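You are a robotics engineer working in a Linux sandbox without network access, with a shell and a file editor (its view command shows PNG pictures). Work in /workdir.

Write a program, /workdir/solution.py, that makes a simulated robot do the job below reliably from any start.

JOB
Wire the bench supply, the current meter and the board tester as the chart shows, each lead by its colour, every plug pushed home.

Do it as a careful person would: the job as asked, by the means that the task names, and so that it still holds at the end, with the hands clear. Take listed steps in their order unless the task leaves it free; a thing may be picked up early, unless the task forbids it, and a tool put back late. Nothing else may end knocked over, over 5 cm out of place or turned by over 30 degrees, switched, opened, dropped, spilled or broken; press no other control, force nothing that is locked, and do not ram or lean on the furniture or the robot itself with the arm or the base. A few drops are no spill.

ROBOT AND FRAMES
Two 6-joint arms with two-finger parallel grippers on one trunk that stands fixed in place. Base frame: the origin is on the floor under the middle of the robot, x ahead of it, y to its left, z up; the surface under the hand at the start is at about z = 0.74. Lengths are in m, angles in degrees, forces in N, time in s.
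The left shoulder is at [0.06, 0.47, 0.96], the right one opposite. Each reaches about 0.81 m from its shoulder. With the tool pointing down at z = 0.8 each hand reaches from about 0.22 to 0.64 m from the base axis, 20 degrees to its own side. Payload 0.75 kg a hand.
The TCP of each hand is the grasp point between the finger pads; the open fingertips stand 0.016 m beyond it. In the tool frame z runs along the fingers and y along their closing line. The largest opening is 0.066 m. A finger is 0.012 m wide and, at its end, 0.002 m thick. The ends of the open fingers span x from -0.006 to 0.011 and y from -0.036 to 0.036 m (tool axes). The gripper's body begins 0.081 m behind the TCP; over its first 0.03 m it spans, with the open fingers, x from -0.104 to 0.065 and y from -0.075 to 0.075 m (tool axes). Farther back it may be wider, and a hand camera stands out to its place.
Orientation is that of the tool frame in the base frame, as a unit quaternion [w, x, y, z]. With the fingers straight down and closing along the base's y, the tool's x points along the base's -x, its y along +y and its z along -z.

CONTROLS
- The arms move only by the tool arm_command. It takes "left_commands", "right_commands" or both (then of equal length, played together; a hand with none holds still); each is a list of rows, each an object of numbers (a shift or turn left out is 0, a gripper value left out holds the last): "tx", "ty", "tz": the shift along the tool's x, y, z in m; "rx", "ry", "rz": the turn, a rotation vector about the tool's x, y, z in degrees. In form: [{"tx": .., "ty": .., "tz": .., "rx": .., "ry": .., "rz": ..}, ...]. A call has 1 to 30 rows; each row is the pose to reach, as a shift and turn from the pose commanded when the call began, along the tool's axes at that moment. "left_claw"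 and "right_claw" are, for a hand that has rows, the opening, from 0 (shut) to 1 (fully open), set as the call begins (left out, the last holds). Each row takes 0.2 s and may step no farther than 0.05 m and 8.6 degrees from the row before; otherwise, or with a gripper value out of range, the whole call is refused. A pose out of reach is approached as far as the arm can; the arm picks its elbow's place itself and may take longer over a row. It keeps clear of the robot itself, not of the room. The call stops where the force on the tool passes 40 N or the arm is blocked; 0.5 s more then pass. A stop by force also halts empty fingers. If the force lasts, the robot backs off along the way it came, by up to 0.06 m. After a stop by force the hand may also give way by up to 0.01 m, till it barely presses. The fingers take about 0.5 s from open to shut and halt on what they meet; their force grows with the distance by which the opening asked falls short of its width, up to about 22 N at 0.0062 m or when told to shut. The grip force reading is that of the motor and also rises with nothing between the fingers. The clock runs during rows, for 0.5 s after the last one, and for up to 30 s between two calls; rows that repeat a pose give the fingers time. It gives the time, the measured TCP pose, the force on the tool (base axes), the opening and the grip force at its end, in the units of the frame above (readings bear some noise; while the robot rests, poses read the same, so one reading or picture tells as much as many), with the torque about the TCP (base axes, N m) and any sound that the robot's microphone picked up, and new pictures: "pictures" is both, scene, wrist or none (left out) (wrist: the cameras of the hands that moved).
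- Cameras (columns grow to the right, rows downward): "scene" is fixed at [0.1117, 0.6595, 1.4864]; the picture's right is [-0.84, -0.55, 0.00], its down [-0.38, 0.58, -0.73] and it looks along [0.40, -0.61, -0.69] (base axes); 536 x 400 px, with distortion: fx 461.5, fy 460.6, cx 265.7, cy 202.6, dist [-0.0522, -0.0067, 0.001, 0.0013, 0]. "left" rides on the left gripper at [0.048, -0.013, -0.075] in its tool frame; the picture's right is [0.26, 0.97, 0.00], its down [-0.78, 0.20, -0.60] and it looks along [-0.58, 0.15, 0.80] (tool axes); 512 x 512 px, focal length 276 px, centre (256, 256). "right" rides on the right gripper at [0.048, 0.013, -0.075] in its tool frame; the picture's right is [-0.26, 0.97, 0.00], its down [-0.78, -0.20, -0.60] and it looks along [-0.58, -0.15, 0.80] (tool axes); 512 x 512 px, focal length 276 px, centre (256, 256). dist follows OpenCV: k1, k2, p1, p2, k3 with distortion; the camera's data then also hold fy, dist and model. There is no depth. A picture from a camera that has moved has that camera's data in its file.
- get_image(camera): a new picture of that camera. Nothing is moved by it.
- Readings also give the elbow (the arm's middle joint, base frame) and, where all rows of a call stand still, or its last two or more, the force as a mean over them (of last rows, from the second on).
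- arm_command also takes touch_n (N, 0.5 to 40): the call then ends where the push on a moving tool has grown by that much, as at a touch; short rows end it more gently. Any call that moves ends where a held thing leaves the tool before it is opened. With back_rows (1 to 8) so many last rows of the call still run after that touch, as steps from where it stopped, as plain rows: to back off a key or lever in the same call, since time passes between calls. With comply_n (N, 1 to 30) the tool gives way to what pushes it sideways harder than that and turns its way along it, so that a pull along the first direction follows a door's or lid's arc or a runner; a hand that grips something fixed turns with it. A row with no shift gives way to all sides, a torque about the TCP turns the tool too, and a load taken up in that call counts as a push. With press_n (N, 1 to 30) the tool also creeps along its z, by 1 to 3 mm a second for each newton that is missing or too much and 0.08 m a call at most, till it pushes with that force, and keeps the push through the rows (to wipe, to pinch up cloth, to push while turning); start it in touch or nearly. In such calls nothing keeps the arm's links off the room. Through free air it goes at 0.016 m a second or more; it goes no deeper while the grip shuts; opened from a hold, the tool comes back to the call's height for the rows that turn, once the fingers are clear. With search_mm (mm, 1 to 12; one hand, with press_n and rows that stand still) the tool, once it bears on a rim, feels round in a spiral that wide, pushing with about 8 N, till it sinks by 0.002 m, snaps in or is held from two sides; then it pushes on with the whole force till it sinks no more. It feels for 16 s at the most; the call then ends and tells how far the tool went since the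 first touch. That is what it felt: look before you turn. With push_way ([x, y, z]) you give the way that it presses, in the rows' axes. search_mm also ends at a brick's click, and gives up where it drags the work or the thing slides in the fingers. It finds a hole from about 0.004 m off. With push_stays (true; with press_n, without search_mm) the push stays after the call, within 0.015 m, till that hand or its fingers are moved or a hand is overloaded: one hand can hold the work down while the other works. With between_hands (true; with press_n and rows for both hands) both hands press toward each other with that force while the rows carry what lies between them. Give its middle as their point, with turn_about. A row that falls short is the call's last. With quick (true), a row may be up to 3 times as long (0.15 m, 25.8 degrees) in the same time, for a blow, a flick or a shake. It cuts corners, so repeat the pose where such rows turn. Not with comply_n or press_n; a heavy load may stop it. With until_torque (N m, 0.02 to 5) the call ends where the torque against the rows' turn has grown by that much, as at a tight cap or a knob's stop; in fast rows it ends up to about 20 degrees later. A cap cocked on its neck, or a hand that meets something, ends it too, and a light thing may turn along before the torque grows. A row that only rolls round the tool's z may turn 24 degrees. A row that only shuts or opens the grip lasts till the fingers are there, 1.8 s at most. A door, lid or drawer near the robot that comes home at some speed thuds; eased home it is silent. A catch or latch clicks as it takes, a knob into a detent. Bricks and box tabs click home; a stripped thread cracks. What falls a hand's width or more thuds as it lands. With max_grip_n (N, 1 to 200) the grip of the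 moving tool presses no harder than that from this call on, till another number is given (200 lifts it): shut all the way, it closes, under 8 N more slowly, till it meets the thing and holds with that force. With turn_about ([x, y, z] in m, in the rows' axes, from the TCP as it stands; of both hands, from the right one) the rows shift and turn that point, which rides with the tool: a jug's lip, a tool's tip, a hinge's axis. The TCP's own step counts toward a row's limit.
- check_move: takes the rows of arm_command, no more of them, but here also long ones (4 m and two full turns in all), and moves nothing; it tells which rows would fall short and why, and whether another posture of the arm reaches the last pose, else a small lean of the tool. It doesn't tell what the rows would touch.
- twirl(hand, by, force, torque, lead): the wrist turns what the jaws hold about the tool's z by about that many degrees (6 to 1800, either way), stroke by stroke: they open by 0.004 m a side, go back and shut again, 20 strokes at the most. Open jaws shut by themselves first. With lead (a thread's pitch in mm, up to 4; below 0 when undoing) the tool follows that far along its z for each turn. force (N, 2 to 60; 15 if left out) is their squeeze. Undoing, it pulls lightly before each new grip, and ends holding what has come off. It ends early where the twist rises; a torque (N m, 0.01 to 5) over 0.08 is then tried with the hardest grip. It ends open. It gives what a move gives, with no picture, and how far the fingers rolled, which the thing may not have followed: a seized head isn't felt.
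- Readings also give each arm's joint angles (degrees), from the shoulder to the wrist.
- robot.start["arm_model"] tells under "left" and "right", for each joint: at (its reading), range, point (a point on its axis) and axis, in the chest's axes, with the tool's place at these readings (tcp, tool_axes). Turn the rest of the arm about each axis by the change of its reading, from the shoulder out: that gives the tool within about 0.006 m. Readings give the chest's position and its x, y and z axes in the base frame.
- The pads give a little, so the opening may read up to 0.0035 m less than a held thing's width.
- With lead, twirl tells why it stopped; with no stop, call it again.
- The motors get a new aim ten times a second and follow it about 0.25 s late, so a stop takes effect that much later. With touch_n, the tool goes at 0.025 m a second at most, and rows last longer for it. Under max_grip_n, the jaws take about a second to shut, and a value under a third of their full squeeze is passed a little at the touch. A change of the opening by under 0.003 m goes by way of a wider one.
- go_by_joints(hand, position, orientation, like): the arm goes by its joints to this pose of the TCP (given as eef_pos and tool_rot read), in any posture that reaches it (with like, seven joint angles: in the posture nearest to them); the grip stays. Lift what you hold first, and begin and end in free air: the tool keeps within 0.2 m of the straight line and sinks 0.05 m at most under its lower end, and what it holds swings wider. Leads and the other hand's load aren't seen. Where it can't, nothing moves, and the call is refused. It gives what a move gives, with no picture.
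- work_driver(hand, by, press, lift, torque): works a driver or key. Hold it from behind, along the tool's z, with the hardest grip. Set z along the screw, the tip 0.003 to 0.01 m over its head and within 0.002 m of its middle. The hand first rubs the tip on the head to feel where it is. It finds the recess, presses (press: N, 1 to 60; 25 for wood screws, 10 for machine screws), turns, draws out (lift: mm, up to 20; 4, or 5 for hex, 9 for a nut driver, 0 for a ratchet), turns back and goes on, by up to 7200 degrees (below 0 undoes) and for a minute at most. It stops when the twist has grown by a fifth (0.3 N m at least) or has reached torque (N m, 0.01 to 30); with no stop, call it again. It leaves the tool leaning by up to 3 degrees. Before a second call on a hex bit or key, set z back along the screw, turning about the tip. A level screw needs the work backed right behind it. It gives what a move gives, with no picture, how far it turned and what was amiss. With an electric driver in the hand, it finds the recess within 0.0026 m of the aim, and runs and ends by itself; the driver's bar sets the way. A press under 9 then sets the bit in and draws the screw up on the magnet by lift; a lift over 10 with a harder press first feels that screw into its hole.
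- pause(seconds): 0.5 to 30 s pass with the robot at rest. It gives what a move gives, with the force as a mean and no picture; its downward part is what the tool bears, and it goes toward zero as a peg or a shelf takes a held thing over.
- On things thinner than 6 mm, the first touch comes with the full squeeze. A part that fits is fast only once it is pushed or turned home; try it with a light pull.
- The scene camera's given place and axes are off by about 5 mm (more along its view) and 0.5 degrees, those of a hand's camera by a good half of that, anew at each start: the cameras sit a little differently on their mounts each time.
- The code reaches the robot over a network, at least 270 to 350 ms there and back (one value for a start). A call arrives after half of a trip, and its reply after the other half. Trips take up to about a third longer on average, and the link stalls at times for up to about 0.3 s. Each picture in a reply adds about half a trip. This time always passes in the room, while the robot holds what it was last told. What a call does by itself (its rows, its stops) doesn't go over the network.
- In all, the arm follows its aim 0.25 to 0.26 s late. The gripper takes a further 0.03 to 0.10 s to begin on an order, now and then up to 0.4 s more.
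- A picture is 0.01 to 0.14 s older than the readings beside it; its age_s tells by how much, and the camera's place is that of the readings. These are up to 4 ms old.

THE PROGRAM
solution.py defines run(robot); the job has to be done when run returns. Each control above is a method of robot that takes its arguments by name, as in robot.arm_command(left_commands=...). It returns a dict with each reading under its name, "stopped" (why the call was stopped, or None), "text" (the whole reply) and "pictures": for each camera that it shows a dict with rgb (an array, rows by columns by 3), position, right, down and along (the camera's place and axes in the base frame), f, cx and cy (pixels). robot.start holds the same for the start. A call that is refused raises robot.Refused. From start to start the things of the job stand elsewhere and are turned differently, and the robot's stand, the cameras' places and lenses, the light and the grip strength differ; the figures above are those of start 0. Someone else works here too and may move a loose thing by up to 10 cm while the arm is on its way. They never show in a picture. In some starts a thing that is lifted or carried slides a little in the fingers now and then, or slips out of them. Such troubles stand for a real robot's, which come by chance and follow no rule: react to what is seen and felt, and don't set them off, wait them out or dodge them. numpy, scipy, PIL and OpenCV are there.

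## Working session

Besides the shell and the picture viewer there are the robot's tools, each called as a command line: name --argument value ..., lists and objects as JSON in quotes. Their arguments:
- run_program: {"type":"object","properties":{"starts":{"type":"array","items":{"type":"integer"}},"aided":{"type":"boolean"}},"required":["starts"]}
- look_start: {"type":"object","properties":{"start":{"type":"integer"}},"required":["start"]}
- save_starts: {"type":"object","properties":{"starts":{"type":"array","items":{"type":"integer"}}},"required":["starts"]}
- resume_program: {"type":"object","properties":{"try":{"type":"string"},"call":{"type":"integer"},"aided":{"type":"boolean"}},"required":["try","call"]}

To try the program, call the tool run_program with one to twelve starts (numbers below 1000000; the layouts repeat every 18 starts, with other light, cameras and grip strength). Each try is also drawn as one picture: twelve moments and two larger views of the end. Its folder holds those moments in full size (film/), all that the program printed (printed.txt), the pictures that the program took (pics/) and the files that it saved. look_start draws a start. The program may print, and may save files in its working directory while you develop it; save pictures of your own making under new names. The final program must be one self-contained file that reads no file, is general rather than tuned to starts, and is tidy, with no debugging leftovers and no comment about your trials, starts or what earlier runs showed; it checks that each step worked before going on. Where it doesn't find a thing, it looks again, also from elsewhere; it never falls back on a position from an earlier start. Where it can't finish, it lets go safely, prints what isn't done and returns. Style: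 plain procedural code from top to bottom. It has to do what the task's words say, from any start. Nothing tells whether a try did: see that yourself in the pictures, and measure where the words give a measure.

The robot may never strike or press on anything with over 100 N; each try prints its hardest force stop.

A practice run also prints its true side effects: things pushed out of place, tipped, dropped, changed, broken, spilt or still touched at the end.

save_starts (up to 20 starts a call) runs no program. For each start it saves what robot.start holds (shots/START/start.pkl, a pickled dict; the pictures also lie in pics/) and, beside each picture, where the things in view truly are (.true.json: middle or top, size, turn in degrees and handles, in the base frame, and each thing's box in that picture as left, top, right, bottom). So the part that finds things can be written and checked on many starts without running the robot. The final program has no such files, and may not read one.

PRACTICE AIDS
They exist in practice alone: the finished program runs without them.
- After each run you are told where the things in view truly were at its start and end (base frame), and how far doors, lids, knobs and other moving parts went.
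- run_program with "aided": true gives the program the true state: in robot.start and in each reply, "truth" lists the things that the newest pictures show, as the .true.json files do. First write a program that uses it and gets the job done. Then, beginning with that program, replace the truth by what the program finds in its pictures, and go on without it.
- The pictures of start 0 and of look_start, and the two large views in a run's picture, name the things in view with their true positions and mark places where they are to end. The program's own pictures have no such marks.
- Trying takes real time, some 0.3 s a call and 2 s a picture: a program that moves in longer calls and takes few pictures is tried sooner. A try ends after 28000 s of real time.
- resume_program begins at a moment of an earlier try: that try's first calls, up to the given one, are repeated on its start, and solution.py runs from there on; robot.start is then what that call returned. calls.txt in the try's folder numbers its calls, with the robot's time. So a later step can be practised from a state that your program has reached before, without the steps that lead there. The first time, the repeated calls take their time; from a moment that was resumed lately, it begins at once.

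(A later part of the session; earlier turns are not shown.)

```bash
cd /workdir && sed -n 620,1180p solution.py
```

```text
        send(job, hand, [job.arms[hand].aim], picture=True)
    return view_of(job, job.reply, hand)


# ---------------------------------------------------------------- seeing plugs

def plug_size(lead):
    """The length of the metal, and the body's width and height."""
    metal, body, _ = PLUGS[lead]
    return metal[0][0] * MM, 2 * body[1][1] * MM, 2 * body[1][2] * MM


def plug_parts(lead):
    """Corner points of the metal, the body, the boot and a stub of cable."""
    end = PLUGS[lead][2][-1][0]
    return [np.array([(x, a * y, b * z) for x, w, h, cut in sections for y, z in ((w, h - cut), (w - cut, h))
                      for a in (-1, 1) for b in (-1, 1)]) * MM
            for sections in PLUGS[lead] + [[(end, 2, 2, 1), (end - 8, 2.5, 2.5, 1)]]]


def plug_outline(lead, view, local, metal):
    """The visible silhouette of a plug whose pose in the camera's frame is local, with its metal or without."""
    parts = plug_parts(lead)
    pixels = [project(view, place(local, part)).astype(np.float32) for part in parts]
    hulls = [cv2.convexHull(p, returnPoints=False)[:, 0] for p in pixels]
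    spacing = max(0.7 * MM, 1.5 * local[0][2] / view.focal)
    from_behind = invert(local)[0][0] < 0
    rows = []
    for index in (0, 1, 2) if metal else (1, 2):
        corners = parts[index][hulls[index]]
        outline = np.vstack([segment(a, b, spacing, TINT[lead] if index else (0, 0, 0))
                             for a, b in zip(corners, np.roll(corners, -1, axis=0))
                             if np.linalg.norm(b - a) > 0.3 * spacing] or [np.zeros((0, 9))])
        for other in {0, 1, 2, 3} - {index, 0 if from_behind else None}:
            if (index, other) != (0, 1) or from_behind:
                border = pixels[other][hulls[other]]
                side = np.roll(border, -1, axis=0) - border
                offset = project(view, place(local, outline[:, :3]))[:, None] - border
                inward = (side[:, 0] * offset[..., 1] - side[:, 1] * offset[..., 0]) / np.hypot(*side.T)
                outline = outline[inward.min(axis=1) < -1]
        rows.append(outline)
    return np.vstack(rows)


def fit_plug(lead, view, camera, prior, spread, starts, metal=False, pivot=MIDDLE, fine_starts=()):
    """The best fit of a plug's outline from several starts: shifts along it in mm and tilts about the pivot.

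    Fine starts are shifted upward instead, and look for near edges only, which keeps parallel ones apart.
    """
    def outline_of(_, local):
        return plug_outline(lead, view, shifted(local, -pivot), metal) - np.r_[pivot, np.zeros(6)]

    prior = shifted(prior, pivot)
    scale = view.focal / np.linalg.norm(prior[0] - camera[0]) * MM
    trials = [([along * MM, 0, 0], tilt, (2 + 2 * scale, 2 + scale, 3, 2, 2)) for along, tilt in starts]
    trials += [([0, 0, rise * MM], tilt, (3, 2, 2)) for rise, tilt in fine_starts]
    fits = [fit_pose([view], [camera], compose(prior, (shift, about_y(tilt))), outline_of, spread, reaches, prior)
            for shift, tilt, reaches in trials]
    most = max(fit.count for fit in fits)
    best = max(fits, key=lambda fit: fit.share * min(fit.count, 0.8 * most))
    best.pose = shifted(best.pose, -pivot)
    return best


def top_view(job, view):
    """The picture laid flat on the table at 1 mm a cell, relative to the table's own colour.

    Gives it with the cells that show the table or what lies on it, and the place of cell (0, 0).
    What lies about is noted in the job's map of clutter.
    """
    camera = camera_of(job, view)
    free = (view.clear > 3).astype(np.uint8)
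    for corners in obstacles(job)[1:]:
        local = place(invert(camera), corners)
        if local[:, 2].max() > 0.01:
            fill_hull(free, project(view, local), 0)
    first = int(np.clip((camera[0][1] - AREA_CORNER[1]) / MM - 400, 0, AREA_CELLS[1] - 800))
    origin = AREA_CORNER + (0, first * MM)
    x, y = np.meshgrid(origin[0] + np.arange(AREA_CELLS[0]) * MM, origin[1] + np.arange(800) * MM, indexing="ij")
    points = np.dstack([x, y, np.full_like(x, job.table + 5.5 * MM)])
    local = place(invert(camera), points)
    pixels = project(view, local)
    distance = np.linalg.norm(local, axis=2)
    valid = (sample(free, pixels) > 0) & (camera[0][2] - job.table > 0.4 * distance) & (distance < 0.45)
    image = sample(view.image, pixels) + 4
    if valid.sum() < 500:
        return image, valid & False, origin
    light = image[valid].min(axis=1)
    image /= np.median(image[valid][light >= np.percentile(light, 60)], axis=0)
    clutter = 1 - likeness("table", image, valid) + likeness("white", image, valid)
    job.clutter[:, first:first + 800][valid] = clutter[valid]
    return image, valid, origin


def likeness(lead, image, valid):
    """How much each cell of a top view looks like this lead, or like the bare table, from 0 to 1.

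    The white lead has the table's colour: for it, this marks the thin shadow along its edges.
    """
    red, green, blue = np.moveaxis(image, 2, 0)
    most, least = image.max(axis=2), image.min(axis=2)
    value = np.minimum((least - 0.35) / 0.1, (least / most - 0.7) / 0.1)
    if lead == "red":
        value = ((red - np.maximum(green, blue)) / most - 0.25) / 0.2
    elif lead == "yellow":
        value = ((np.minimum(red, green) - blue) / most - 0.3) / 0.2
    elif lead == "blue":
        value = ((blue - red) / most - 0.25) / 0.2
    elif lead == "black":
        value = np.minimum((0.58 - most) / 0.15, (0.2 - most + least) / 0.08)
    elif lead == "white":
        green = cv2.GaussianBlur(green, (0, 0), 0.7)
        dip = cv2.morphologyEx(green, cv2.MORPH_BLACKHAT, cv2.getStructuringElement(cv2.MORPH_ELLIPSE, (7, 7)))
        plain = cv2.erode(np.uint8(valid & (least > 0.2) & (least > 0.73 * most)), np.ones((5, 5)))
        value = (dip / green - 0.008) / 0.025 * plain
    return np.where(valid, np.clip(value, 0, 1), 0).astype(np.float32)


def shape_tests(lead, image, valid):
    """The cells that may be a plug's middle, and tests: a map, probes in the plug's frame and the mean needed."""
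    paint, table = likeness(lead, image, valid), likeness("table", image, valid)
    body = [(x, y) for x in (-23, -18, -13, -8, -4) for y in (-4, 0, 4)]
    # Unlike the edge of some larger thing, a plug has the bare table on both sides.
    bare = np.clip((image.min(axis=2) - 0.65) / 0.15, 0, 1) if lead in ("black", "white") else table
    bare = cv2.dilate(cv2.blur(np.where(valid, bare, 0.3), (5, 5)), np.ones((11, 11)))
    flanks = [(0.7 + 0.3 * bare, [(x, y) for x in (-28, -20, -12)], 1) for y in (-20, 20)]
    if lead == "white":
        rim = cv2.dilate(paint, np.ones((3, 3)))
        middles = (cv2.blur(table - paint, (9, 9)) > 0.75) & (cv2.blur(paint, (35, 35)) > 0.1)
        return middles, [(table - paint, body, 0.95), (rim, [(x, y) for x in (-23, -14, -5) for y in (-10, 10)], 0.9),
                         (rim, [(x, y) for x in (-35, -41, -47) for y in (-4, 4)], 0.8),
                         (cv2.dilate(rim, np.ones((7, 7))), [(5, -6), (6, 0), (5, 6)], 1),
                         (1 - paint, [(18, -4), (18, 4), (-40, -12), (-40, 12), (-14, -19), (-14, 19)], 0.9), *flanks]
    paint = cv2.blur(paint, (2, 2), anchor=(0, 0))
    return cv2.blur(paint, (7, 7)) > 0.75, [
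        (paint, body, 1), (paint, [(-31, 0), (-35, 0), (-39, 0), (-43, 0)], 0.7),
        (1 - paint, [(7, -4), (7, 4), (9, 0), (13, 0)], 0.9),
        (1 - paint, [(x, y) for x in (-22, -14, -6) for y in (-13, 13)] + [(-37, -8), (-37, 8)], 0.9),
        (np.where(valid, table, 0.6), [(x, y) for x in (-40, -25, -10, 5) for y in (-19, 19)], 0.7), *flanks]


def plug_guesses(job, lead, image, valid, origin):
    """Rough poses at which a top view shows something with the colour and shape of this lead's plug."""
    middles, tests = shape_tests(lead, image, valid)
    seeds = np.argwhere(middles[::2, ::2]) * 2
    yaws = np.arange(0, 360, 7.5)
    turns = np.array([about_z(yaw)[:2, :2] for yaw in yaws])
    score = np.ones((len(seeds), len(yaws)))
    for values, probes, needed in tests:
        offsets = np.round(np.einsum("yij,pj->ypi", turns, np.add(probes, (14, 0)))).astype(int) + 60
        cells = seeds[:, None, None] + offsets
        mean = np.pad(values, 60)[cells[..., 0], cells[..., 1]].mean(axis=2)
        score *= np.minimum(mean / needed, 0.9 + 0.1 * mean)
        seeds, score = seeds[score.max(axis=1) > 0.5], score[score.max(axis=1) > 0.5]
    guesses = []
    while len(seeds) and score.max() > 0.5 and len(guesses) < 7:
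        seed, yaw = np.unravel_index(score.argmax(), score.shape)
        position = np.r_[origin + seeds[seed] * MM, job.table + plug_size(lead)[2] / 2]
        guesses.append((float(score.max()), shifted((position, about_z(yaws[yaw])), -MIDDLE)))
        alike = np.cos(np.radians(yaws - yaws[yaw])) > 0
        score[np.outer(np.linalg.norm(seeds - seeds[seed], axis=1) < 16, alike)] = 0
    return guesses


def apart(a, b):
    """The distance between the middles of two plugs."""
    return np.linalg.norm(place(a, MIDDLE) - place(b, MIDDLE))


def on_edge(plug):
    """Whether a plug stands on its narrow side, as only the flat one can."""
    return bool(abs(plug[1][2, 1]) > 0.87)


def leans_alike(a, b):
    """Whether two plugs are rolled and tilted much the same, whatever their headings."""
    return bool(a[1][2] @ b[1][2] > np.cos(np.radians(12)))


def level(job, lead, plug, roll=0, droop=0):
    """A pose on the table with this plug's place and heading; it lies flat unless a roll or a droop is given."""
    pose = shifted((place(plug, MIDDLE), about_z(heading(plug[1])) @ about_y(droop) @ turn([roll, 0, 0])), -MIDDLE)
    return raised(pose, job.table - lowest(pose, plug_parts(lead)))


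def shading(view, camera, pose):
    """Up to 1 where a white plug at this pose has an even top, a boot of that shade, and metal of another one."""
    def shade(points, rise):
        return sample(view.image, project(view, place(invert(camera), place(pose, np.array(points) * MM) + rise * UP)))

    top = [(x, 0, y / 2) if on_edge(pose) else (x, y, 0) for x in range(-23, -3, 2) for y in range(-4, 5, 2)]
    body = shade(top, plug_size("white")[1 if on_edge(pose) else 2] / 2).mean(axis=1) + 1
    dark, usual, light = np.percentile(body, (10, 50, 90))
    boot, metal = (np.median(np.abs(np.log((shade([(x, y, 0) for x in span for y in (-1, 0, 1)], 2.5 * MM).mean(axis=1)
                                            + 1) / usual))) for span in (range(-36, -30), range(4, 9)))
    return float(np.clip(1.15 - 1.5 * (1 - dark / light), 0.7, 1) * np.clip(1 + 0.8 * (metal - boot), 0.7, 1))


def lying_fits(job, view, lead, guess, thorough):
    """Pairs of fit and pose for a plug on the table near a guessed pose.

    A stiff cable can hold a plug rolled or nose down; with thorough, that is tried where no flat pose fits well.
    """
    camera, usb = camera_of(job, view), lead == "white"
    starts = [(0, 0, 0)] + usb * [(0, 0, -1.5), (0, 0, 1.5), (90, 0, 0)]
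    starts += thorough * [(roll, droop, 0) for roll in [0] + usb * [-35, 35, -65, 65] for droop in (3, 16)]
    fits = []
    for roll, droop, aside in starts:
        prior = level(job, lead, shifted(guess, (0, aside * MM, 0)), roll, droop)
        fit = fit_plug(lead, view, camera, prior, (4, 4, 1, 6 if usb else 1, 5, 8) if droop else (4, 4, 1, 1, 2, 8),
                       ((0, 0), (-4, 0), (4, 0)), usb)
        if fit.count > 25 and (fit.share > 0.8 or not droop):
            fits.append((fit, fit.pose if droop else level(job, lead, fit.pose, roll)))
            if fit.share > 0.92 and not roll:
                break
    return fits


def find_plugs(job, view, lead, flat=None, expected=None):
    """The plugs of this lead that the picture shows lying on the table, the surest first."""
    guesses, found = plug_guesses(job, lead, *(flat or top_view(job, view))), []
    if expected:
        guesses += [(0.8, expected)] + (lead == "white") * [(0.8, compose(expected, END_FOR_END))]
    for score, guess in guesses:
        for fit, pose in lying_fits(job, view, lead, guess, bool(expected and apart(guess, expected) < 0.04)):
            sureness = fit.share * score * (shading(view, camera_of(job, view), fit.pose) if lead == "white" else 1)
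            sureness -= 0 if leans_alike(pose, expected or guess) else 0.08
            found += [SimpleNamespace(pose=pose, sureness=sureness)] if sureness > 0.48 else []
    return distinct(found)


def cable_beside(job, view, lead, plug):
    """Whether a cable runs along a plug: beside a lone plug the table only gets lighter, out of its shadow."""
    _, width, height = plug_size(lead)
    lines = np.array([[(x * MM, side * (width / 2 + y * MM), 2 * MM - height / 2) for y in np.arange(2, 10, 0.5)]
                      for side in (-1, 1) for x in range(-19, -4)])
    pixels = project(view, place(compose(invert(camera_of(job, view)), level(job, lead, plug)), lines))
    shade = np.log(sample(view.image, pixels) + 8)
    dips = (np.maximum.accumulate(shade, axis=1) - shade).max(axis=(1, 2))
    dips *= sample(view.clear, pixels).min(axis=1) > 1
    return np.median(dips.reshape(2, -1), axis=1).max() > (0.45 if lead == "white" else 0.13)


def distinct(plugs):
    """The surest sighting of each plug, the surest first."""
    found = []
    for plug in sorted(plugs, key=lambda plug: -plug.sureness):
        if all(apart(plug.pose, other.pose) > 0.02 for other in found):
            found.append(plug)
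    return found


# ---------------------------------------------------------------- keeping clear

def block(ranges):
    return np.array([(x, y, z) for x in ranges[0] for y in ranges[1] for z in ranges[2]]) * MM


def case_corners(name):
    half = BOXES[name][1] / 2 / MM + 2
    return block(((0, 120), (-half, half), (-44, 28)))


def socket_pose(job, lead, name):
    return shifted(job.boxes[name], [0, BOXES[name][2][lead], 0])


def obstacles(job, spared=None):
    """The corners of the deck, the instruments and the plugs that sit in them."""
    things = [block(DECK)] + [place(pose, case_corners(name)) for name, pose in job.boxes.items()]
    things += [place(socket_pose(job, *socket), block(((-50, 0), (-8, 8), (-6, 6))))
               for socket in job.filled if socket != spared]
    return np.array(things)


def hand_parts(gap, finger=FINGER):
    return finger_parts(gap, finger) + [block(ranges) for ranges in HAND_BLOCKS]


def clearance(pose, parts, things):
    """At least how far the convex parts, carried at this pose, stay from all the things."""
    ways = block([(-1, 0, 1)] * 3)
    ways = np.vstack([ways, ways @ pose[1].T, np.cross(ways[:, None], pose[1].T).reshape(-1, 3)])
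    lengths = np.linalg.norm(ways, axis=1)
    ways = (ways[lengths > 1e-6] / lengths[lengths > 1e-6, None]).T
    nearest = np.array([(place(pose, part) @ ways).min(axis=0) for part in parts])
    return (nearest[:, None] - (things @ ways).max(axis=1)).max(axis=2).min()


def lowest(pose, parts):
    return place(pose, np.vstack(parts))[:, 2].min()


def feasible(job, hand, pose, gap, margin, spared=None):
    return (reachable(joints_for(job.arms[hand], pose))
            and clearance(pose, hand_parts(gap), obstacles(job, spared)) > margin)


def raised(pose, rise):
    return pose[0] + rise * UP, pose[1]


def route(job, hand, goal, parts):
    """Joint angles that lead to the goal joints clear of everything, as low and as straight as may be."""
    arm, things, start = job.arms[hand], obstacles(job), joints_now(job, hand)
    ends = [true_pose(arm, start), true_pose(arm, goal)]
    margin = min([0.012] + [clearance(pose, parts, things) - 0.002 for pose in ends])
    floor = min([job.table + 0.04] + [lowest(pose, parts) - 0.004 for pose in ends])
    detours = [[joints_for(arm, (np.array([0.35, y, job.table + 0.14]), tool_axes(0, 10)))]
               for y in ((ends[0][0][1] + ends[1][0][1]) / 2, 0.22 * SIDE[hand])]
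    for detour in [[]] + detours:
        for height in job.table + np.array([0, 0.075, 0.1, 0.13, 0.17]):
            stops = [joints_for(arm, raised(pose, max(0, height - pose[0][2]))) for pose in ends]
            stops = [start, stops[0], *detour, stops[1], goal]
            path = [joints for a, b in zip(stops, stops[1:]) if np.abs(a - b).max() > 0.01
                    for joints in glide(hand, a, b)]
            poses = [true_pose(arm, joints) for joints in path]
            if (all(reachable(joints, 6) for joints in path) and all(lowest(pose, parts) > floor for pose in poses)
                    and all(clearance(pose, parts, things) > margin for pose in poses)):
                return path or [goal]
    return None


def travel(job, hand, pose, gap=None, picture=False, load=()):
    """Takes the hand, with the parts in load, to a true pose by a clear way; tells whether it got there."""
    arm = job.arms[hand]
    if not arm.aim_known:
        take_aim(job, hand)
    goal = joints_for(arm, pose)
    path = route(job, hand, goal, hand_parts(max(gap or 0, gap_now(job, hand))) + list(load))
    if path is None:
        return False
    leads = np.linspace(arm.aim - joints_now(job, hand), aim_for(job, hand, goal) - goal, len(path) + 1)[1:]
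    path = list(path + leads)
    return send(job, hand, path + path[-1:] * 2, gap, picture) and arrived(job, hand, pose)


# ---------------------------------------------------------------- choosing grips

def grip_pose(lead, pitch, roll=0, depth=None):
    """The tool's pose in a plug's frame: the fingertips are just behind the shoulder, depth below the axis."""
    _, width, height = plug_size(lead)
    axes = tool_axes(0, pitch, roll)
    tips = np.vstack(finger_parts(width, [FINGER[0][[0, 1, 3, 5]]])) @ axes.T
    rise = -(depth or height / 2) - tips[:, 2].min()
    return np.array([-5.5 * MM - tips[:, 0].max(), -rise * np.tan(np.radians(roll)), rise]), axes


def table_grip(job, lead, plug, pitch, roll, lift=0.0, reverse=False):
    """A grip on a lying plug, its angles counted against the plug, with the lower fingertip lift above the table."""
    grip = compose(END_FOR_END, grip_pose(lead, pitch, -roll)) if reverse else grip_pose(lead, pitch, roll)
    upward = grip_frame(grip)[:, 2]
    rise = job.table + lift - lowest(compose(plug, grip), finger_parts(plug_size(lead)[1]))
    return grip[0] + upward * rise / (plug[1][2] @ upward), grip[1]


def facing(grip):
    """1 where the hand faces the same way as the plug, -1 in a reverse grip."""
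    return np.sign(grip[1][1, 1])


def grip_frame(grip):
    """The plug's axes once it has rolled to lie flat against the pads."""
    across = facing(grip) * grip[1][:, 1]
    return np.c_[(1, 0, 0), across, np.cross((1, 0, 0), across)]


def approach_gap(lead):
    return plug_size(lead)[1] + 8 * MM


def over_plug(plug, grip, rise, back=0.0):
    """The tool's pose on its way down to a grip."""
    return compose(shifted(plug, grip_frame(grip) @ (-back * facing(grip), 0, rise)), grip)


def hover_pose(plug, grip):
    return over_plug(plug, grip, 0.05, 0.015)


def can_grip(job, hand, lead, plug, grip, margin):
    gap, poses = approach_gap(lead), (compose(plug, grip), over_plug(plug, grip, 0.016), hover_pose(plug, grip))
    return (lowest(poses[0], hand_parts(gap, FINGER[1:])) > job.table + 7 * MM
            and all(feasible(job, hand, pose, gap, margin) for pose in poses))


def outward(socket):
    """1 for a lead's left socket, -1 for its right one."""
    return 1 if socket == sockets_of(socket[0])[0] else -1


def winds_cable(job, hand, socket, pose, grip):
    """Whether the wrist gets to this pose only the long way round, which would wind the cable about the plug."""
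    joints = joints_for(job.arms[hand], pose)
    yaw = -SIDE[hand] * (joints[0] - joints[3] * np.cos(np.radians(joints[4])) - joints[5])
    return abs(yaw - 90 * outward(socket) * facing(grip)) > 200


def suits(job, hand, socket, plug, grip, margin):
    return (not winds_cable(job, hand, socket, compose(plug, grip), grip)
            and can_grip(job, hand, socket[0], plug, grip, margin))


def line_up(job, socket, roll, grip, back):
    """The tool's pose that holds a plug on its socket's axis, so far short of home."""
    return compose(compose(socket_pose(job, *socket), (np.array([-back, 0, 0]), turn([roll, 0, 0]))), grip)


def insertion_roll(job, hand, socket, grip):
    """The cost and the roll about its axis with which this hand best pushes a plug home, or None."""
    options = []
    for roll in (0,) if socket[0] == "white" else (0, -10, 10, -20, 20):
        poses = [line_up(job, socket, roll, grip, back) for back in (-0.002, 0.05, 0.1)]
        if all(feasible(job, hand, pose, approach_gap(socket[0]), 0, socket) for pose in poses):
            joints = np.array([joints_for(job.arms[hand], pose) for pose in poses])
            cramped = max(0, 50 - joints[:, 2].min()) / 5 + max(0, 20 - joints[:, 4].min()) / 4
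            options.append((abs(roll) / 10 + cramped, roll))
    return min(options, default=None)


def direct_grip(job, socket, plug):
    """The hand and the grip that take this plug from the table straight into the socket, or None."""
    lead, options = socket[0], []
    steepest = 18 if lead != "white" else 24 if abs(plug[1][2, 1]) > 0.5 else 12
    for hand in HANDS:
        for pitch in (30, 35, 25, 40, 20):
            insertion = insertion_roll(job, hand, socket, grip_pose(lead, pitch))
            for roll in sorted(range(-steepest, steepest + 1, 6), key=abs) if insertion else ():
                grip = table_grip(job, lead, plug, pitch, roll)
                if suits(job, hand, socket, plug, grip, 0.006):
                    cost = insertion[0] + abs(pitch - 30) / 5 + abs(roll) / 2
                    options.append(SimpleNamespace(cost=cost, hand=hand, grip=grip, direct=True))
                    break
    return min(options, key=lambda option: option.cost, default=None)


def lifting_grip(job, socket, plug, shallow):
    """The hand and the grip that at least lift this plug, or None; a shallow grip stays above the cables."""
    lead = socket[0]
    hands = sorted(HANDS, key=lambda hand: -SIDE[hand] * (plug[0][1] + socket_pose(job, *socket)[0][1]))
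    steepest = 16 if lead == "white" else 36
    dislike = 6 if plug[1][0, 0] < -0.3 else 40
    ways = sorted(product(range(-steepest, steepest + 1, 4), (False, True)), key=lambda w: abs(w[0]) + dislike * w[1])
    for margin, (roll, reverse) in product((0.006, 0.003), ways):
        slant = np.degrees(np.arcsin(plug[1][2, 1])) + roll
        lift = shallow * np.interp(abs(slant), (12, 24), (5.5, 2)) * MM
        for hand, pitch in product(hands, (15, 5, 25, 35, -10, 45)):
            grip = table_grip(job, lead, plug, pitch, roll, lift, reverse)
            if suits(job, hand, socket, plug, grip, margin):
                return SimpleNamespace(hand=hand, grip=grip, direct=False)
    return None


# ---------------------------------------------------------------- getting to know the bench

def park(job, hand):
    return travel(job, hand, (np.array([0.28, 0.38 * SIDE[hand], job.table + 0.24]), tool_axes(0, 0)))


def use(job, hand):
    """Only one arm works over the bench at a time; the other one waits at its side."""
    if job.busy not in (hand, None):
        park(job, job.busy)
    job.busy = hand


def look_from(job, hand, pose, gap, margin=0.008):
    """A picture from this pose, or None where the hand cannot go there."""
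    if not feasible(job, hand, pose, gap, margin):
        return None
    use(job, hand)
    return look(job, hand) if travel(job, hand, pose, gap, picture=True) else None


def learn_arm(job, hand):
    """Looks at the instruments from many sides to calibrate this arm; tells whether it saw enough of them."""
    side, views = SIDE[hand], []
    for x, y, yaw in ((0.36, 0.16, 10), (0.38, 0.02, -5), (0.33, 0.28, 0), (0.3, 0.1, -15), (0.3, 0.2, 25)):
        if len(views) < 2 or not all(times_sighted(job, hand, name) for name in NEAR_BOXES[hand]):
            pose = np.array([x, y * side, job.table + 0.19]), tool_axes(yaw * side, 35)
            views += filter(None, [look_from(job, hand, pose, OPEN_GAP)])
            if len(views) > 1 and calibrate_mount(job.arms[hand], views):
                job.sightings = [sighting for sighting in job.sightings if sighting.hand != hand]
                for view in views:
                    learn_from(job, view)
    for name, aside, back, rise, yaw, pitch in CLOSE_LOOKS:
        box = job.boxes.get(name or NEAR_BOXES[hand][0])
        if box:
            position = place(box, np.array([0, aside * side, rise])) - back * box[1] @ about_z(yaw * side)[:, 0]
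            position -= max(0, box[1][:, 0] @ (position - box[0]) + 0.075 * (yaw != 0)) * box[1][:, 0]
            for step in range(6):
                pose = position + step * np.array([-0.01, 0.01 * side, 0]), box[1] @ tool_axes(yaw * side, pitch)
                view = look_from(job, hand, pose, OPEN_GAP)
                if view:
                    learn_from(job, view)
                    break
    return all(times_sighted(job, hand, name) >= 2 for name in NEAR_BOXES[hand])


def survey(job, leads, needed):
    """Looks over the table for the loose plugs of these leads, and on from elsewhere for those of the needed ones.

    A plug that is not seen again, as when a cable lies on it, is taken to be where it was. Gives the top views.
    """
    seen = {lead: [SimpleNamespace(pose=pose, sureness=0.65) for pose in job.lying[lead]] for lead in leads}
    near, flats = pose_now(job, job.busy)[0][1], []
    for spots, wanted in zip(SURVEY_SPOTS, (leads, needed, needed)):
        for x, y, height, yaw in sorted(spots, key=lambda spot: abs(spot[1] - near)):
            missing = any(sum(plug.sureness > 0.7 for plug in seen[lead]) < len(open_sockets(job, lead))
                          for lead in wanted)
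            pose = np.array([x, y, job.table + height]), tool_axes(yaw, 0)
            view = missing and look_from(job, "left" if y > 0 else "right", pose, OPEN_GAP)
            if view:
                flats.append(top_view(job, view))
                for lead in [lead for lead in leads if open_sockets(job, lead)]:
                    plugs = [plug for plug in find_plugs(job, view, lead, flats[-1]) if in_work_area(job, plug.pose)]
                    for plug in plugs:
                        plug.sureness *= 0.7 ** sum(kind == lead and apart(pose, plug.pose) < 0.03
                                                    for kind, pose in job.mistaken)
                    seen[lead] = distinct(seen[lead] + plugs)
    for lead in leads:
        job.lying[lead] = [level(job, lead, plug.pose) for plug in seen[lead][:len(open_sockets(job, lead))]]
    return flats


def in_work_area(job, plug):
    """On the table between the robot and the instruments, or beside them."""
    middle = place(plug, MIDDLE)
    return 0.18 < middle[0] < max(box[0][0] for box in job.boxes.values()) + 0.08 and abs(middle[1]) < 0.52


def sockets_of(lead):
    """The two sockets that the chart joins with this lead, from left to right."""
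    return [(lead, name) for name in BOXES if lead in BOXES[name][2]]


def open_sockets(job, lead):
    return [socket for socket in sockets_of(lead) if socket not in job.filled]


def covers(job, flat, upper, lower):
    """Whether a top view shows the lower lead's cable in two pieces, with the upper lead lying in the gap."""
    image, valid, origin = flat
    chords = [np.linspace(*(plug[0][:2] for plug in job.lying[lead]), 100) for lead in (lower, upper)]
    way = chords[0][-1] - chords[0][0]
    # Small shadows would pass for pieces of the black cable.
    shade, size = (0.5, 150) if lower == "black" else (0.05, 60)
    _, labels, stats, _ = cv2.connectedComponentsWithStats(np.uint8(likeness(lower, image, valid) > shade))
    pieces = [np.argwhere(labels == label) for label in np.flatnonzero(stats[:, cv2.CC_STAT_AREA] > size) if label]
    ends = [cells[np.argsort(cells @ way)[[0, -1]]] for cells in pieces]
    gaps = [(a[1] + b[0]) // 2 for a, b in permutations(ends, 2) if np.linalg.norm(a[1] - b[0]) < 25]
    filling = np.float32(valid & (image.min(axis=2) > 0.8)) if upper == "white" else likeness(upper, image, valid)
    filling = cv2.blur(filling, (3, 3))
    return any(filling[tuple(gap)] > 0.4 and all(np.linalg.norm(chord - origin - gap * MM, axis=1).min() < 0.035
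                                                 for chord in chords) for gap in gaps)


def lies_on(job, flats, upper, lower):
    """Whether one loose lead is seen to lie across another one; the white cable is too pale to show a gap."""
    return (lower != "white" and len(job.lying[upper] + job.lying[lower]) == 4
            and any(covers(job, flat, upper, lower) for flat in flats))
```

```bash
cd /workdir && sed -n 1180,1670p solution.py
```

```text
            and any(covers(job, flat, upper, lower) for flat in flats))


# ---------------------------------------------------------------- picking up and putting down

def look_again(job, plan, lead, plug):
    """Hovers over the place where a plug was seen and gives its pose now, or None where it is gone."""
    view = look_from(job, plan.hand, hover_pose(plug, plan.grip), approach_gap(lead), 0.002)
    found = find_plugs(job, view, lead, expected=plug) if view else []
    best = max(found, key=lambda fit: fit.sureness - 3 * apart(fit.pose, plug), default=None)
    return best.pose if best and apart(best.pose, plug) < 0.12 else None


def holding(job, hand, lead):
    return -4 * MM < gap_now(job, hand) - plug_size(lead)[1] < 1.5 * MM


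def load_of(job, hand, lead):
    return [place(job.arms[hand].held, part) for part in plug_parts(lead)]


def let_go(job, hand, lead):
    """Opens the fingers a little and draws them away from the plug."""
    set_gap(job, hand, approach_gap(lead) + 2 * MM)
    job.arms[hand].held = None
    position, axes = pose_now(job, hand)
    upward = UP - axes[2, 1] * axes[:, 1]
    go(job, hand, (position + 0.032 * upward - 0.012 * axes[:, 2], axes), stride=0.02)


def close_on(job, hand, lead, plug, grip):
    """Shuts the fingers on a plug and notes its pose in the tool's frame; tells whether they hold it."""
    if not (set_gap(job, hand, 0.0) and holding(job, hand, lead)):
        return False
    position = compose(invert(plug), pose_now(job, hand))[0] @ grip_frame(grip) * (1, 0, 1)
    job.arms[hand].held = invert((position, grip_frame(grip).T @ grip[1]))
    return True


def pick_up(job, hand, lead, plug, grip):
    """Comes down on a plug that the hand hovers over, looks once more, grips and lifts it."""
    above = over_plug(plug, grip, 0.016)
    if not (go(job, hand, above, stride=0.015) and settle(job, hand, above[0], 0.8 * MM)):
        return False
    view = look(job, hand)
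    fit = fit_plug(lead, view, camera_of(job, view), plug, (3, 2, 1, 1, 2, 4), ((0, 0),), lead == "white")
    plug = np.r_[fit.pose[0][:2], plug[0][2]], about_z(heading(fit.pose[1]) - heading(plug[1])) @ plug[1]
    return (fit.share > 0.4 and go(job, hand, over_plug(plug, grip, -2 * MM), stride=0.006)
            and close_on(job, hand, lead, plug, grip)
            and go(job, hand, hover_pose(plug, grip), stride=0.02) and holding(job, hand, lead))


def carry(job, hand, lead, pose, rise, picture=False):
    """Takes the held plug over this tool pose and lowers it there; tells whether it is still held."""
    return (travel(job, hand, raised(pose, rise), load=load_of(job, hand, lead))
            and go(job, hand, pose, picture=picture, stride=0.015) and holding(job, hand, lead))


def measure_held(job, hand, lead):
    """Finds the plug's pose in the fingers with the hand camera; tells whether it could be made out."""
    arm, view = job.arms[hand], look(job, hand)
    fine_starts = [(rise, tilt) for rise in (0, -1, 1) for tilt in range(-12, 13, 4)]
    for spread, starts, enough in (
            ((1.5, 0.5, 1, 2, 10, 1.5), [(0, tilt) for tilt in (0, -10, 10)], 0.7),
            ((4, 0.5, 3, 5, 25, 2), [(along, tilt) for along in (0, -6, 6) for tilt in (0, -15, 15, -35, 35)], 0.5)):
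        fit = fit_plug(lead, view, arm.mount, arm.held, spread, starts, lead == "white", PINCH, fine_starts)
        if fit.share > enough and fit.count > 30:
            arm.held = fit.pose
            return True
    return False


def nudge(job, lead, plug, backward):
    """Draws the fingertips across a plug: one on its edge tips over, one in a tight place comes out of it.

    Gives the pose at which it should lie then, or None where the fingers cannot get at it.
    """
    middle, yaw = place(plug, MIDDLE) * (1, 1, 0), heading(plug[1]) % 180 - 90
    height, stroke = (11.5 * MM, 12 * MM) if on_edge(plug) else (2 * MM, 45 * MM)
    way = about_z(yaw)[:, 0] * (1 if (middle[0] < 0.33) != (backward and on_edge(plug)) else -1)
    for run_up in np.array([20, 16, 13, 10, 7, 4, 1]) * MM:
        for hand in sorted(HANDS, key=lambda hand: -SIDE[hand] * middle[1]):
            for pitch in (10, 25, -10, -25):
                axes = tool_axes(yaw, pitch)
                start = middle - run_up * way - axes @ FINGER[0][:2].mean(axis=0), axes
                start = raised(start, job.table + height - lowest(start, finger_parts(NUDGE_GAP)))
                end = start[0] + (run_up + stroke) * way, axes
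                stops = [raised(start, 0.04), start, end, raised(end, 0.04)]
                if all(feasible(job, hand, stop, NUDGE_GAP, 1 * MM) for stop in stops):
                    use(job, hand)
                    if travel(job, hand, stops[0], NUDGE_GAP):
                        for stop in stops[1:]:
                            go(job, hand, stop, stride=0.008)
                    return level(job, lead, (plug[0] + stroke * way, plug[1]))
    return None


def tow(job, lead, plug):
    """Pulls a plug into the open by its cable; gives the pose at which it should lie then, or None."""
    pull = np.array([np.clip(0.33 - plug[0][0], -0.07, 0.07), 0, 0])
    for back in np.arange(0.03, 0.1, 0.01):
        stub = shifted(level(job, lead, plug), (-back, 0, 0))
        for hand in sorted(HANDS, key=lambda hand: -SIDE[hand] * stub[0][1]):
            for grip in [grip_pose(lead, pitch, roll) for roll in (0, -12, 12) for pitch in (15, 30, 45, 0)]:
                goal = stub[0] + pull, stub[1]
                if all(can_grip(job, hand, lead, pose, grip, 0.002) for pose in (stub, goal)):
                    use(job, hand)
                    if travel(job, hand, hover_pose(stub, grip), approach_gap(lead)):
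                        if go(job, hand, over_plug(stub, grip, -2 * MM), stride=0.008) and set_gap(job, hand, 0.0):
                            go(job, hand, over_plug(goal, grip, 6 * MM), stride=0.008)
                        let_go(job, hand, lead)
                    return level(job, lead, (plug[0] + pull, plug[1]))
    return None


def apron_edge(job):
    """The loops of the plugged leads come to rest between this x and the instruments."""
    return min(box[0][0] for box in job.boxes.values()) - APRON


def spots_before(job, socket, near):
    """Costs and poses for a plug on the table between y = near and its socket, within reach of its other end."""
    lead, front = socket[0], socket_pose(job, *socket)[0]
    anchors = [socket_pose(job, *other)[0] for other in sockets_of(lead) if other != socket and other in job.filled]
    return [(8 * abs(y - front[1]) + 6 * abs(y - near) + 8 * abs(x - front[0] + 0.11),
             level(job, lead, (np.array([x, y, 0]), about_z(yaw * outward(socket)))))
            for x in front[0] - np.arange(0.08, 0.21, 0.015)
            for y in np.arange(min(near, front[1]) - 0.08, max(near, front[1]) + 0.08, 0.02)
            if all(np.hypot(*(anchor[:2] - (x, y))) < np.linalg.norm(anchor - front) + 0.05 for anchor in anchors)
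            for yaw in (0, 30, 60, 85)]


def spots_aside(job, socket, near):
    """Costs and poses for a plug off the apron, best a little outward of y = near, which keeps its lead straight."""
    side, edge = outward(socket), apron_edge(job)
    return [(50 * abs(step - 0.025) + 10 * abs(edge - 0.03 - x),
             level(job, socket[0], (np.array([x, near + side * step, 0]), about_z(90 * side))))
            for x in np.arange(edge - 0.01, 0.215, -0.006) for step in np.arange(-0.05, 0.1, 0.015)]


def crowding(job, plug):
    """How much already lies where this plug and the fingers beside it would be."""
    footprint = np.array([(x, y, 0) for x in range(-40, 17, 2) for y in range(-16, 17, 2)]) * MM
    cells = np.round((place(plug, footprint)[:, :2] - AREA_CORNER) / MM).astype(int)
    clutter = job.clutter[tuple(np.clip(cells, 0, np.subtract(AREA_CELLS, 1)).T)].mean()
    return clutter + sum(max(0, 0.5 - apart(plug, other) / 0.1) for poses in job.lying.values() for other in poses)


def laying_pose(job, hand, socket, plug):
    """The tool's pose that lays the held plug on the table at this pose, or None where it cannot go there."""
    lead, held = socket[0], job.arms[hand].held
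    grip, parts = invert(held), load_of(job, hand, lead) + finger_parts(gap_now(job, hand))
    pitch = np.clip(np.degrees(np.arctan2(facing(grip) * grip[1][0, 2], -grip[1][2, 2])), -10, 45)
    for roll in (0, -9, 9, -18, 18):
        axes = tool_axes(heading(facing(grip) * plug[1]), pitch, roll)
        pose = place(plug, MIDDLE) - axes @ place(held, MIDDLE), axes
        pose = raised(pose, job.table + 1 * MM - lowest(pose, parts))
        if (all(feasible(job, hand, raised(pose, rise), approach_gap(lead), 0.012) for rise in (0, 0.06))
                and not winds_cable(job, hand, socket, pose, grip)):
            return pose
    return None


def put_down(job, hand, socket, spots, origin=None):
    """Lays the held plug on the best of these spots; where its cable holds it back, at its origin or just below."""
    lead, options = socket[0], []
    for cost, plug in sorted(((cost + 25 * crowding(job, plug), plug) for cost, plug in spots), key=lambda s: s[0]):
        if len(options) < 15 and laying_pose(job, hand, socket, plug):
            plan = direct_grip(job, socket, plug)
            options.append((cost + (plan.cost / 2 if plan else 15), plug))
    for plug in (min(options, key=lambda option: option[0], default=(0, origin))[1], origin, None):
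        plug = plug or level(job, lead, compose(pose_now(job, hand), job.arms[hand].held))
        pose = holding(job, hand, lead) and laying_pose(job, hand, socket, plug)
        if pose and carry(job, hand, lead, pose, 0.06):
            job.lying[lead].append(plug)
            break
    let_go(job, hand, lead)


def own_plug(job, socket):
    """The loose plug that is meant for this socket, or None; with its ends swapped a lead would be twisted."""
    side, last = outward(socket), len(open_sockets(job, socket[0])) == 1
    plugs = [plug for plug in job.lying[socket[0]] if last or plug[1][1, 0] * side > -0.7]
    return max(plugs, key=lambda plug: plug[0][1] * side, default=None)


def take(job, socket, direct, wary):
    """Finds the loose plug that is meant for this socket and picks it up, trying anew after each mishap.

    With direct, it prefers a grip that can push the plug home. With wary, it takes a shallow one where a deep one
    might pinch another cable. Gives the plan that worked, or None.
    """
    lead, missed, surveys, hemmed, askew = socket[0], 0, 0, False, False
    lost = len(job.lying[lead]) < len(open_sockets(job, lead))
    for attempt in range(14):
        if lost and surveys < 3:
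            survey(job, [lead], [lead])
            surveys, lost = surveys + 1, False
        believed, shallow = own_plug(job, socket), hemmed != (missed % 3 == 2)
        if not believed:
            return None
        lying = job.lying[lead] = [pose for pose in job.lying[lead] if pose is not believed]
        plan = not on_edge(believed) and (direct and not shallow and direct_grip(job, socket, believed)
                                          or lifting_grip(job, socket, believed, shallow))
        if plan:
            plug = look_again(job, plan, lead, believed)
        else:
            plug = attempt < 8 and nudge(job, lead, believed, attempt % 4 > 1) or tow(job, lead, believed)
        if not plug:
            job.mistaken.append((lead, believed))
            lost = True
            continue
        lost = any(apart(pose, plug) < 0.02 for pose in lying)
        lying[:] = [pose for pose in lying if apart(pose, plug) > 0.02] + [plug]
        askew = not (askew or leans_alike(plug, believed))
        moved = apart(plug, believed) > 0.015 or plug[1][:, 0] @ believed[1][:, 0] < 0.8
        if lost or moved or askew or on_edge(plug) or not plan:
            continue
        if wary and cable_beside(job, look(job, plan.hand), lead, plug):
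            wary, hemmed = False, True
            continue
        if can_grip(job, plan.hand, lead, plug, plan.grip, 0.002):
            if pick_up(job, plan.hand, lead, plug, plan.grip):
                plan.origin = lying.pop()
                return plan
            let_go(job, plan.hand, lead)
        missed += 1
    return None


# ---------------------------------------------------------------- pushing home

def push_lead(hand, joints, force):
    """By how much the aim of each joint must lead it for the tool to push with this force."""
    points, axes, pose = arm_chain(hand, joints)
    return np.degrees(np.cross(axes, pose[0] - points) @ force / STIFFNESS)


def push(job, hand, socket, home, run_up=()):
    """Moves the held plug along its socket's axis toward the tool pose home; gives how deep its tip got.

    The joints are soft and stick, so the run-up keeps them all moving one way and corrects their aim
    at each of its stops. The force then grows only as the tip gets in, till the plug snaps home or stalls.
    """
    arm, length, way = job.arms[hand], plug_size(socket[0])[0], socket_pose(job, *socket)[1][:, 0]
    tip, snaps = place(arm.held, np.array([length, 0, 0])), job.snaps

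    def lag(depth):
        return place(home, tip) + (depth - length) * way - place(pose_now(job, hand), tip)

    def on_axis(depth):
        return joints_for(arm, (home[0] + (depth - length) * way, home[1]))

    def correction(shift):
        now = joints_now(job, hand)
        return with_position(hand, now, forward(hand, now)[0] + shift) - now

    down, up = slack(hand, on_axis(0))
    lead, trim = np.where(on_axis(0) > on_axis(-5 * MM), up, down), np.zeros(6)
    for depth in run_up:
        if not send(job, hand, [on_axis(depth) + lead + trim] * 2):
            return -way @ lag(0)
        trim = np.clip(trim + 0.6 * correction(lag(depth)), -0.5, 0.5)
    depth, force, stalls = -way @ lag(0), 0.0, 0
    for _ in range(25):
        goal, snapped = on_axis(depth + 2.5 * MM), job.snaps > snaps
        aim = goal + lead + trim + push_lead(hand, goal, force * way) + 0.5 * correction(lag(0)[2] * UP)
        if not send(job, hand, [aim] * 2):
            break
        gain, depth = -way @ lag(0) - depth, -way @ lag(0)
        give = np.linalg.norm(forward(hand, goal + push_lead(hand, goal, 16 * way))[0] - forward(hand, goal)[0]) / 16
        most = min(np.interp(depth, (1 * MM, 3 * MM, 6 * MM), (2.5, 7, 16)), LONGEST_LEAD / give)
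        stalls = stalls + 1 if gain < 0.3 * MM and force >= most - 0.5 else 0
        if snapped or stalls == 2 or depth > length + 4 * MM:
            break
        force = float(np.clip(force + 1.5 * (2 - gain / MM), 0, most))
    if arm.aim_known:
        now = joints_now(job, hand)
        send(job, hand, list(np.linspace(arm.aim, now + np.mean(slack(hand, now), axis=0), 6)[1:]))
    if job.snaps > snaps:
        job.snapped.add(socket)
    return depth


def insert(job, hand, socket):
    """Carries the held plug to its socket and pushes it in; tells whether it sticks there."""
    lead, arm = socket[0], job.arms[hand]
    length, axis = plug_size(lead)[0], socket_pose(job, *socket)

    def lined_up(back):
        option = insertion_roll(job, hand, socket, invert(arm.held))
        return option and line_up(job, socket, option[1], invert(arm.held), back)

    if not (lined_up(0) and carry(job, hand, lead, lined_up(0.09), 0.02, picture=True)
            and measure_held(job, hand, lead)):
        return False
    for offset in np.array([(0, 0, 0), (0, 0, 0.7), (0, 0, -0.7)]) * MM:
        if not (lined_up(0) and go(job, hand, lined_up(length + 0.024), picture=True, stride=0.015)
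                and holding(job, hand, lead)):
            return False
        measure_held(job, hand, lead)
        learn_from(job, look(job, hand))
        home = lined_up(0)
        if not home:
            return False
        push(job, hand, socket, (home[0] + offset, home[1]), np.array([-13, -8.5, -4.5, -1.5]) * MM)
        if socket in job.snapped or not holding(job, hand, lead):
            return socket in job.snapped
        measure_held(job, hand, lead)
        seat = compose(invert(axis), compose(pose_now(job, hand), arm.held))
        if seat[0][0] + length > 5 * MM and np.linalg.norm(seat[0][1:]) < 2.5 * MM:
            return True
        position, axes = pose_now(job, hand)
        go(job, hand, (position - 0.025 * axis[1][:, 0], axes), stride=0.01)
    return False


# ---------------------------------------------------------------- checking

def fit_seated(job, view, socket):
    """The fit of a plug that sticks in this socket or hangs from its mouth; its pose is counted from home."""
    lead, name = socket
    camera, outline, tip = camera_of(job, view), front_outline(name), np.array([plug_size(lead)[0], 0, 0])
    front = fit_pose([view], [camera], job.boxes[name], lambda *_: outline, (0.7, 0.7, 0.4, 0.1, 0.1, 0.2), (3, 2, 2))
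    home = shifted(front.pose, [0, BOXES[name][2][lead], 0])
    fit = fit_plug(lead, view, camera, home, (8, 0.4, 0.3, 2 if lead == "white" else 15, 2, 2),
                   [(-back, 0) for back in (0, 3, 6, 9, 12)], pivot=np.zeros(3))
    if fit.share < 0.5:
        hanging = fit_plug(lead, view, camera, shifted(compose(home, ((2 * MM, 0, 0), about_y(-20))), -tip),
                           (3, 1, 1, 10, 15, 10), [(0, tilt) for tilt in (-20, -10, 0, 10)], pivot=tip)
        fit = hanging if hanging.share > 0.55 else fit
    fit.pose = compose(invert(home), fit.pose)
    return fit


def inspect(job, hand, socket):
    """The best fit of a plug in this socket, from several sides if need be, or None where the hand got no view."""
    fits = []
    for yaw, pitch in ((-40, 15), (0, 20), (40, 20), (-40, 25), (-60, 30), (0, 35)):
        if len(fits) < 3 and all(fit.share < 0.55 for fit in fits):
            pose = compose(socket_pose(job, *socket), (MIDDLE, tool_axes(yaw * SIDE[hand], pitch)))
            view = look_from(job, hand, shifted(pose, [-0.008, 0, -0.062]), 0.04)
            fits += [fit_seated(job, view, socket)] if view else []
    return max(fits, key=lambda fit: fit.share * (fit.count > 30), default=None)


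def grip_seated(job, hand, socket, seat):
    """Takes a fresh, deep grip on the plug that sticks in this socket; tells whether the fingers hold it."""
    lead, droop = socket[0], np.degrees(np.arcsin(seat[1][2, 0]))
    plug = compose(socket_pose(job, *socket), (seat[0], about_z(heading(seat[1])) @ about_y(-droop)))
    for roll in (0,) if lead == "white" else (0, -10, 10, -20, 20):
        for pitch in (30, 35, 40, 45):
            grip = grip_pose(lead, pitch - droop, roll, 0.011)
            pose = over_plug(plug, grip, 0, 2 * MM)
            above = raised(shifted(pose, (0, 0, -0.012)), 0.025)
            if all(feasible(job, hand, stop, approach_gap(lead), 0.001, socket) for stop in (pose, above)):
                return (travel(job, hand, above, approach_gap(lead)) and go(job, hand, pose, stride=0.012)
                        and settle(job, hand, pose[0], 1 * MM) and close_on(job, hand, lead, plug, grip))
    return False


def able_hands(job, socket):
    """The hand that is best placed to push a plug into this socket, and the other one if it can do that too."""
    options = {hand: insertion_roll(job, hand, socket, grip_pose(socket[0], 30)) for hand in HANDS}
    best, other = sorted(HANDS, key=lambda hand: (options[hand] or (100,))[0]
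                         - SIDE[hand] * socket_pose(job, *socket)[0][1])
    return [best, other] if options[other] else [best]


def note_empty(job, socket):
    job.filled.discard(socket)
    job.snapped.discard(socket)


def make_fast(job, hand, socket):
    """Looks at a socket: a plug short of home is pushed on, one that hangs askew is taken out and laid down.

    A plug must look home to within 1 mm and have snapped in or just been pressed; with both, 2 mm will do.
    Tells whether the plug was found home, with nothing to do.
    """
    lead, length, pressed = socket[0], plug_size(socket[0])[0], False
    job.home.discard(socket)
    other = next((other for other in able_hands(job, socket) if other != hand), hand)
    for attempt, hand in enumerate((hand, hand, other, other)):
        fit = inspect(job, hand, socket)
        if not fit:
            break
        if fit.count <= 30 or fit.share <= 0.42:
            note_empty(job, socket)
            break
        job.filled.add(socket)
        seat, signs = fit.pose, (socket in job.snapped) + pressed
        back, way = -seat[0][0], socket_pose(job, *socket)[1][:, 0]
        if signs and back < signs * MM:
            job.home.add(socket)
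            job.snapped.add(socket)
            return attempt == 0
        if grip_seated(job, hand, socket, seat):
            position, axes = pose_now(job, hand)
            if seat[1][0, 0] < np.cos(np.radians(8)) or back > length - 2 * MM:
                note_empty(job, socket)
                go(job, hand, (position - 0.05 * way, axes), stride=0.01)
                put_down(job, hand, socket, spots_before(job, socket, position[1]))
                break
            push(job, hand, socket, (position + back * way, axes))
            pressed = True
        let_go(job, hand, lead)
    return False


# ---------------------------------------------------------------- the job

def on_apron(job, plug):
    return place(plug, MIDDLE)[0] > apron_edge(job) + 0.01


def lead_order(job, flats):
    """The leads from the nearest to the instruments to the farthest; white, the hardest to free, wins a close call.

    A lead on the apron that lies across another one comes after it: cleared away first, it cannot hook it.
    """
    depth = {lead: np.mean([plug[0][0] for plug in job.lying[lead]] or [0]) for lead in PLUGS}
    depth["white"] += 0.013
    for upper, lower in permutations(sorted(PLUGS, key=depth.get), 2):
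        if (depth[upper] > depth[lower] and any(on_apron(job, plug) for plug in job.lying[upper])
                and lies_on(job, flats, upper, lower) and not lies_on(job, flats, lower, upper)):
            depth[upper] = depth[lower] - 1 * MM
    return sorted(PLUGS, key=depth.get, reverse=True)


def clear_apron(job, lead):
    """Moves a loose lead away from the instruments, where the loop of another one would come to trap it."""
    moved = False
    for socket in sockets_of(lead) if len(open_sockets(job, lead)) == 2 else ():
        plug = own_plug(job, socket)
        if plug and on_apron(job, plug):
            plan, moved = take(job, socket, False, True), True
            if plan:
                put_down(job, plan.hand, socket, spots_aside(job, socket, plan.origin[0][1]), plan.origin)
    if moved:
        survey(job, list(PLUGS), [])


def plug_in(job, socket):
    """Brings a loose plug of this socket's lead home; one that is gripped awkwardly is first laid down anew."""
    lead = socket[0]
    for attempt in range(7):
        plan = socket not in job.filled and take(job, socket, True, attempt < 2)
        if not plan:
            return
        hand = plan.hand
        if not (plan.direct and insert(job, hand, socket)) and holding(job, hand, lead):
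            put_down(job, hand, socket, spots_before(job, socket, pose_now(job, hand)[0][1]), plan.origin)
            continue
        let_go(job, hand, lead)
        if socket in job.snapped:
            job.filled.add(socket)
        else:
            make_fast(job, hand, socket)


def wire(job):
    """Plugs in the leads one by one, with the others out of the way, then checks every socket."""
    leads = lead_order(job, survey(job, list(PLUGS), list(PLUGS)))
    sockets = sorted((socket for lead in leads for socket in sockets_of(lead)),
                     key=lambda socket: socket_pose(job, *socket)[0][1])
    for _ in range(4):
        for rank, lead in enumerate(leads):
            if open_sockets(job, lead):
                for later in reversed(leads[rank + 1:]):
                    clear_apron(job, later)
                first, second = sorted(sockets_of(lead), key=lambda socket: socket[1] != "supply")
                for socket in (first, second, first):
                    plug_in(job, socket)
                survey(job, list(PLUGS), leads[rank + 1:rank + 2])
        if all([make_fast(job, able_hands(job, socket)[0], socket) for socket in sockets]):
            return


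def run(robot):
    job = new_job(robot)
    for hand in HANDS:
        park(job, hand)
    unsure = [hand for hand in HANDS if not learn_arm(job, hand)]
    if all(learn_arm(job, hand) for hand in unsure):
        wire(job)
    else:
        print("The three instruments could not all be made out.")
    park(job, job.busy)
    undone = [" at the ".join(socket) for lead in PLUGS for socket in sockets_of(lead) if socket not in job.home]
    print("Not plugged home: " + ", ".join(undone) if undone else "All five leads are plugged home.")
```

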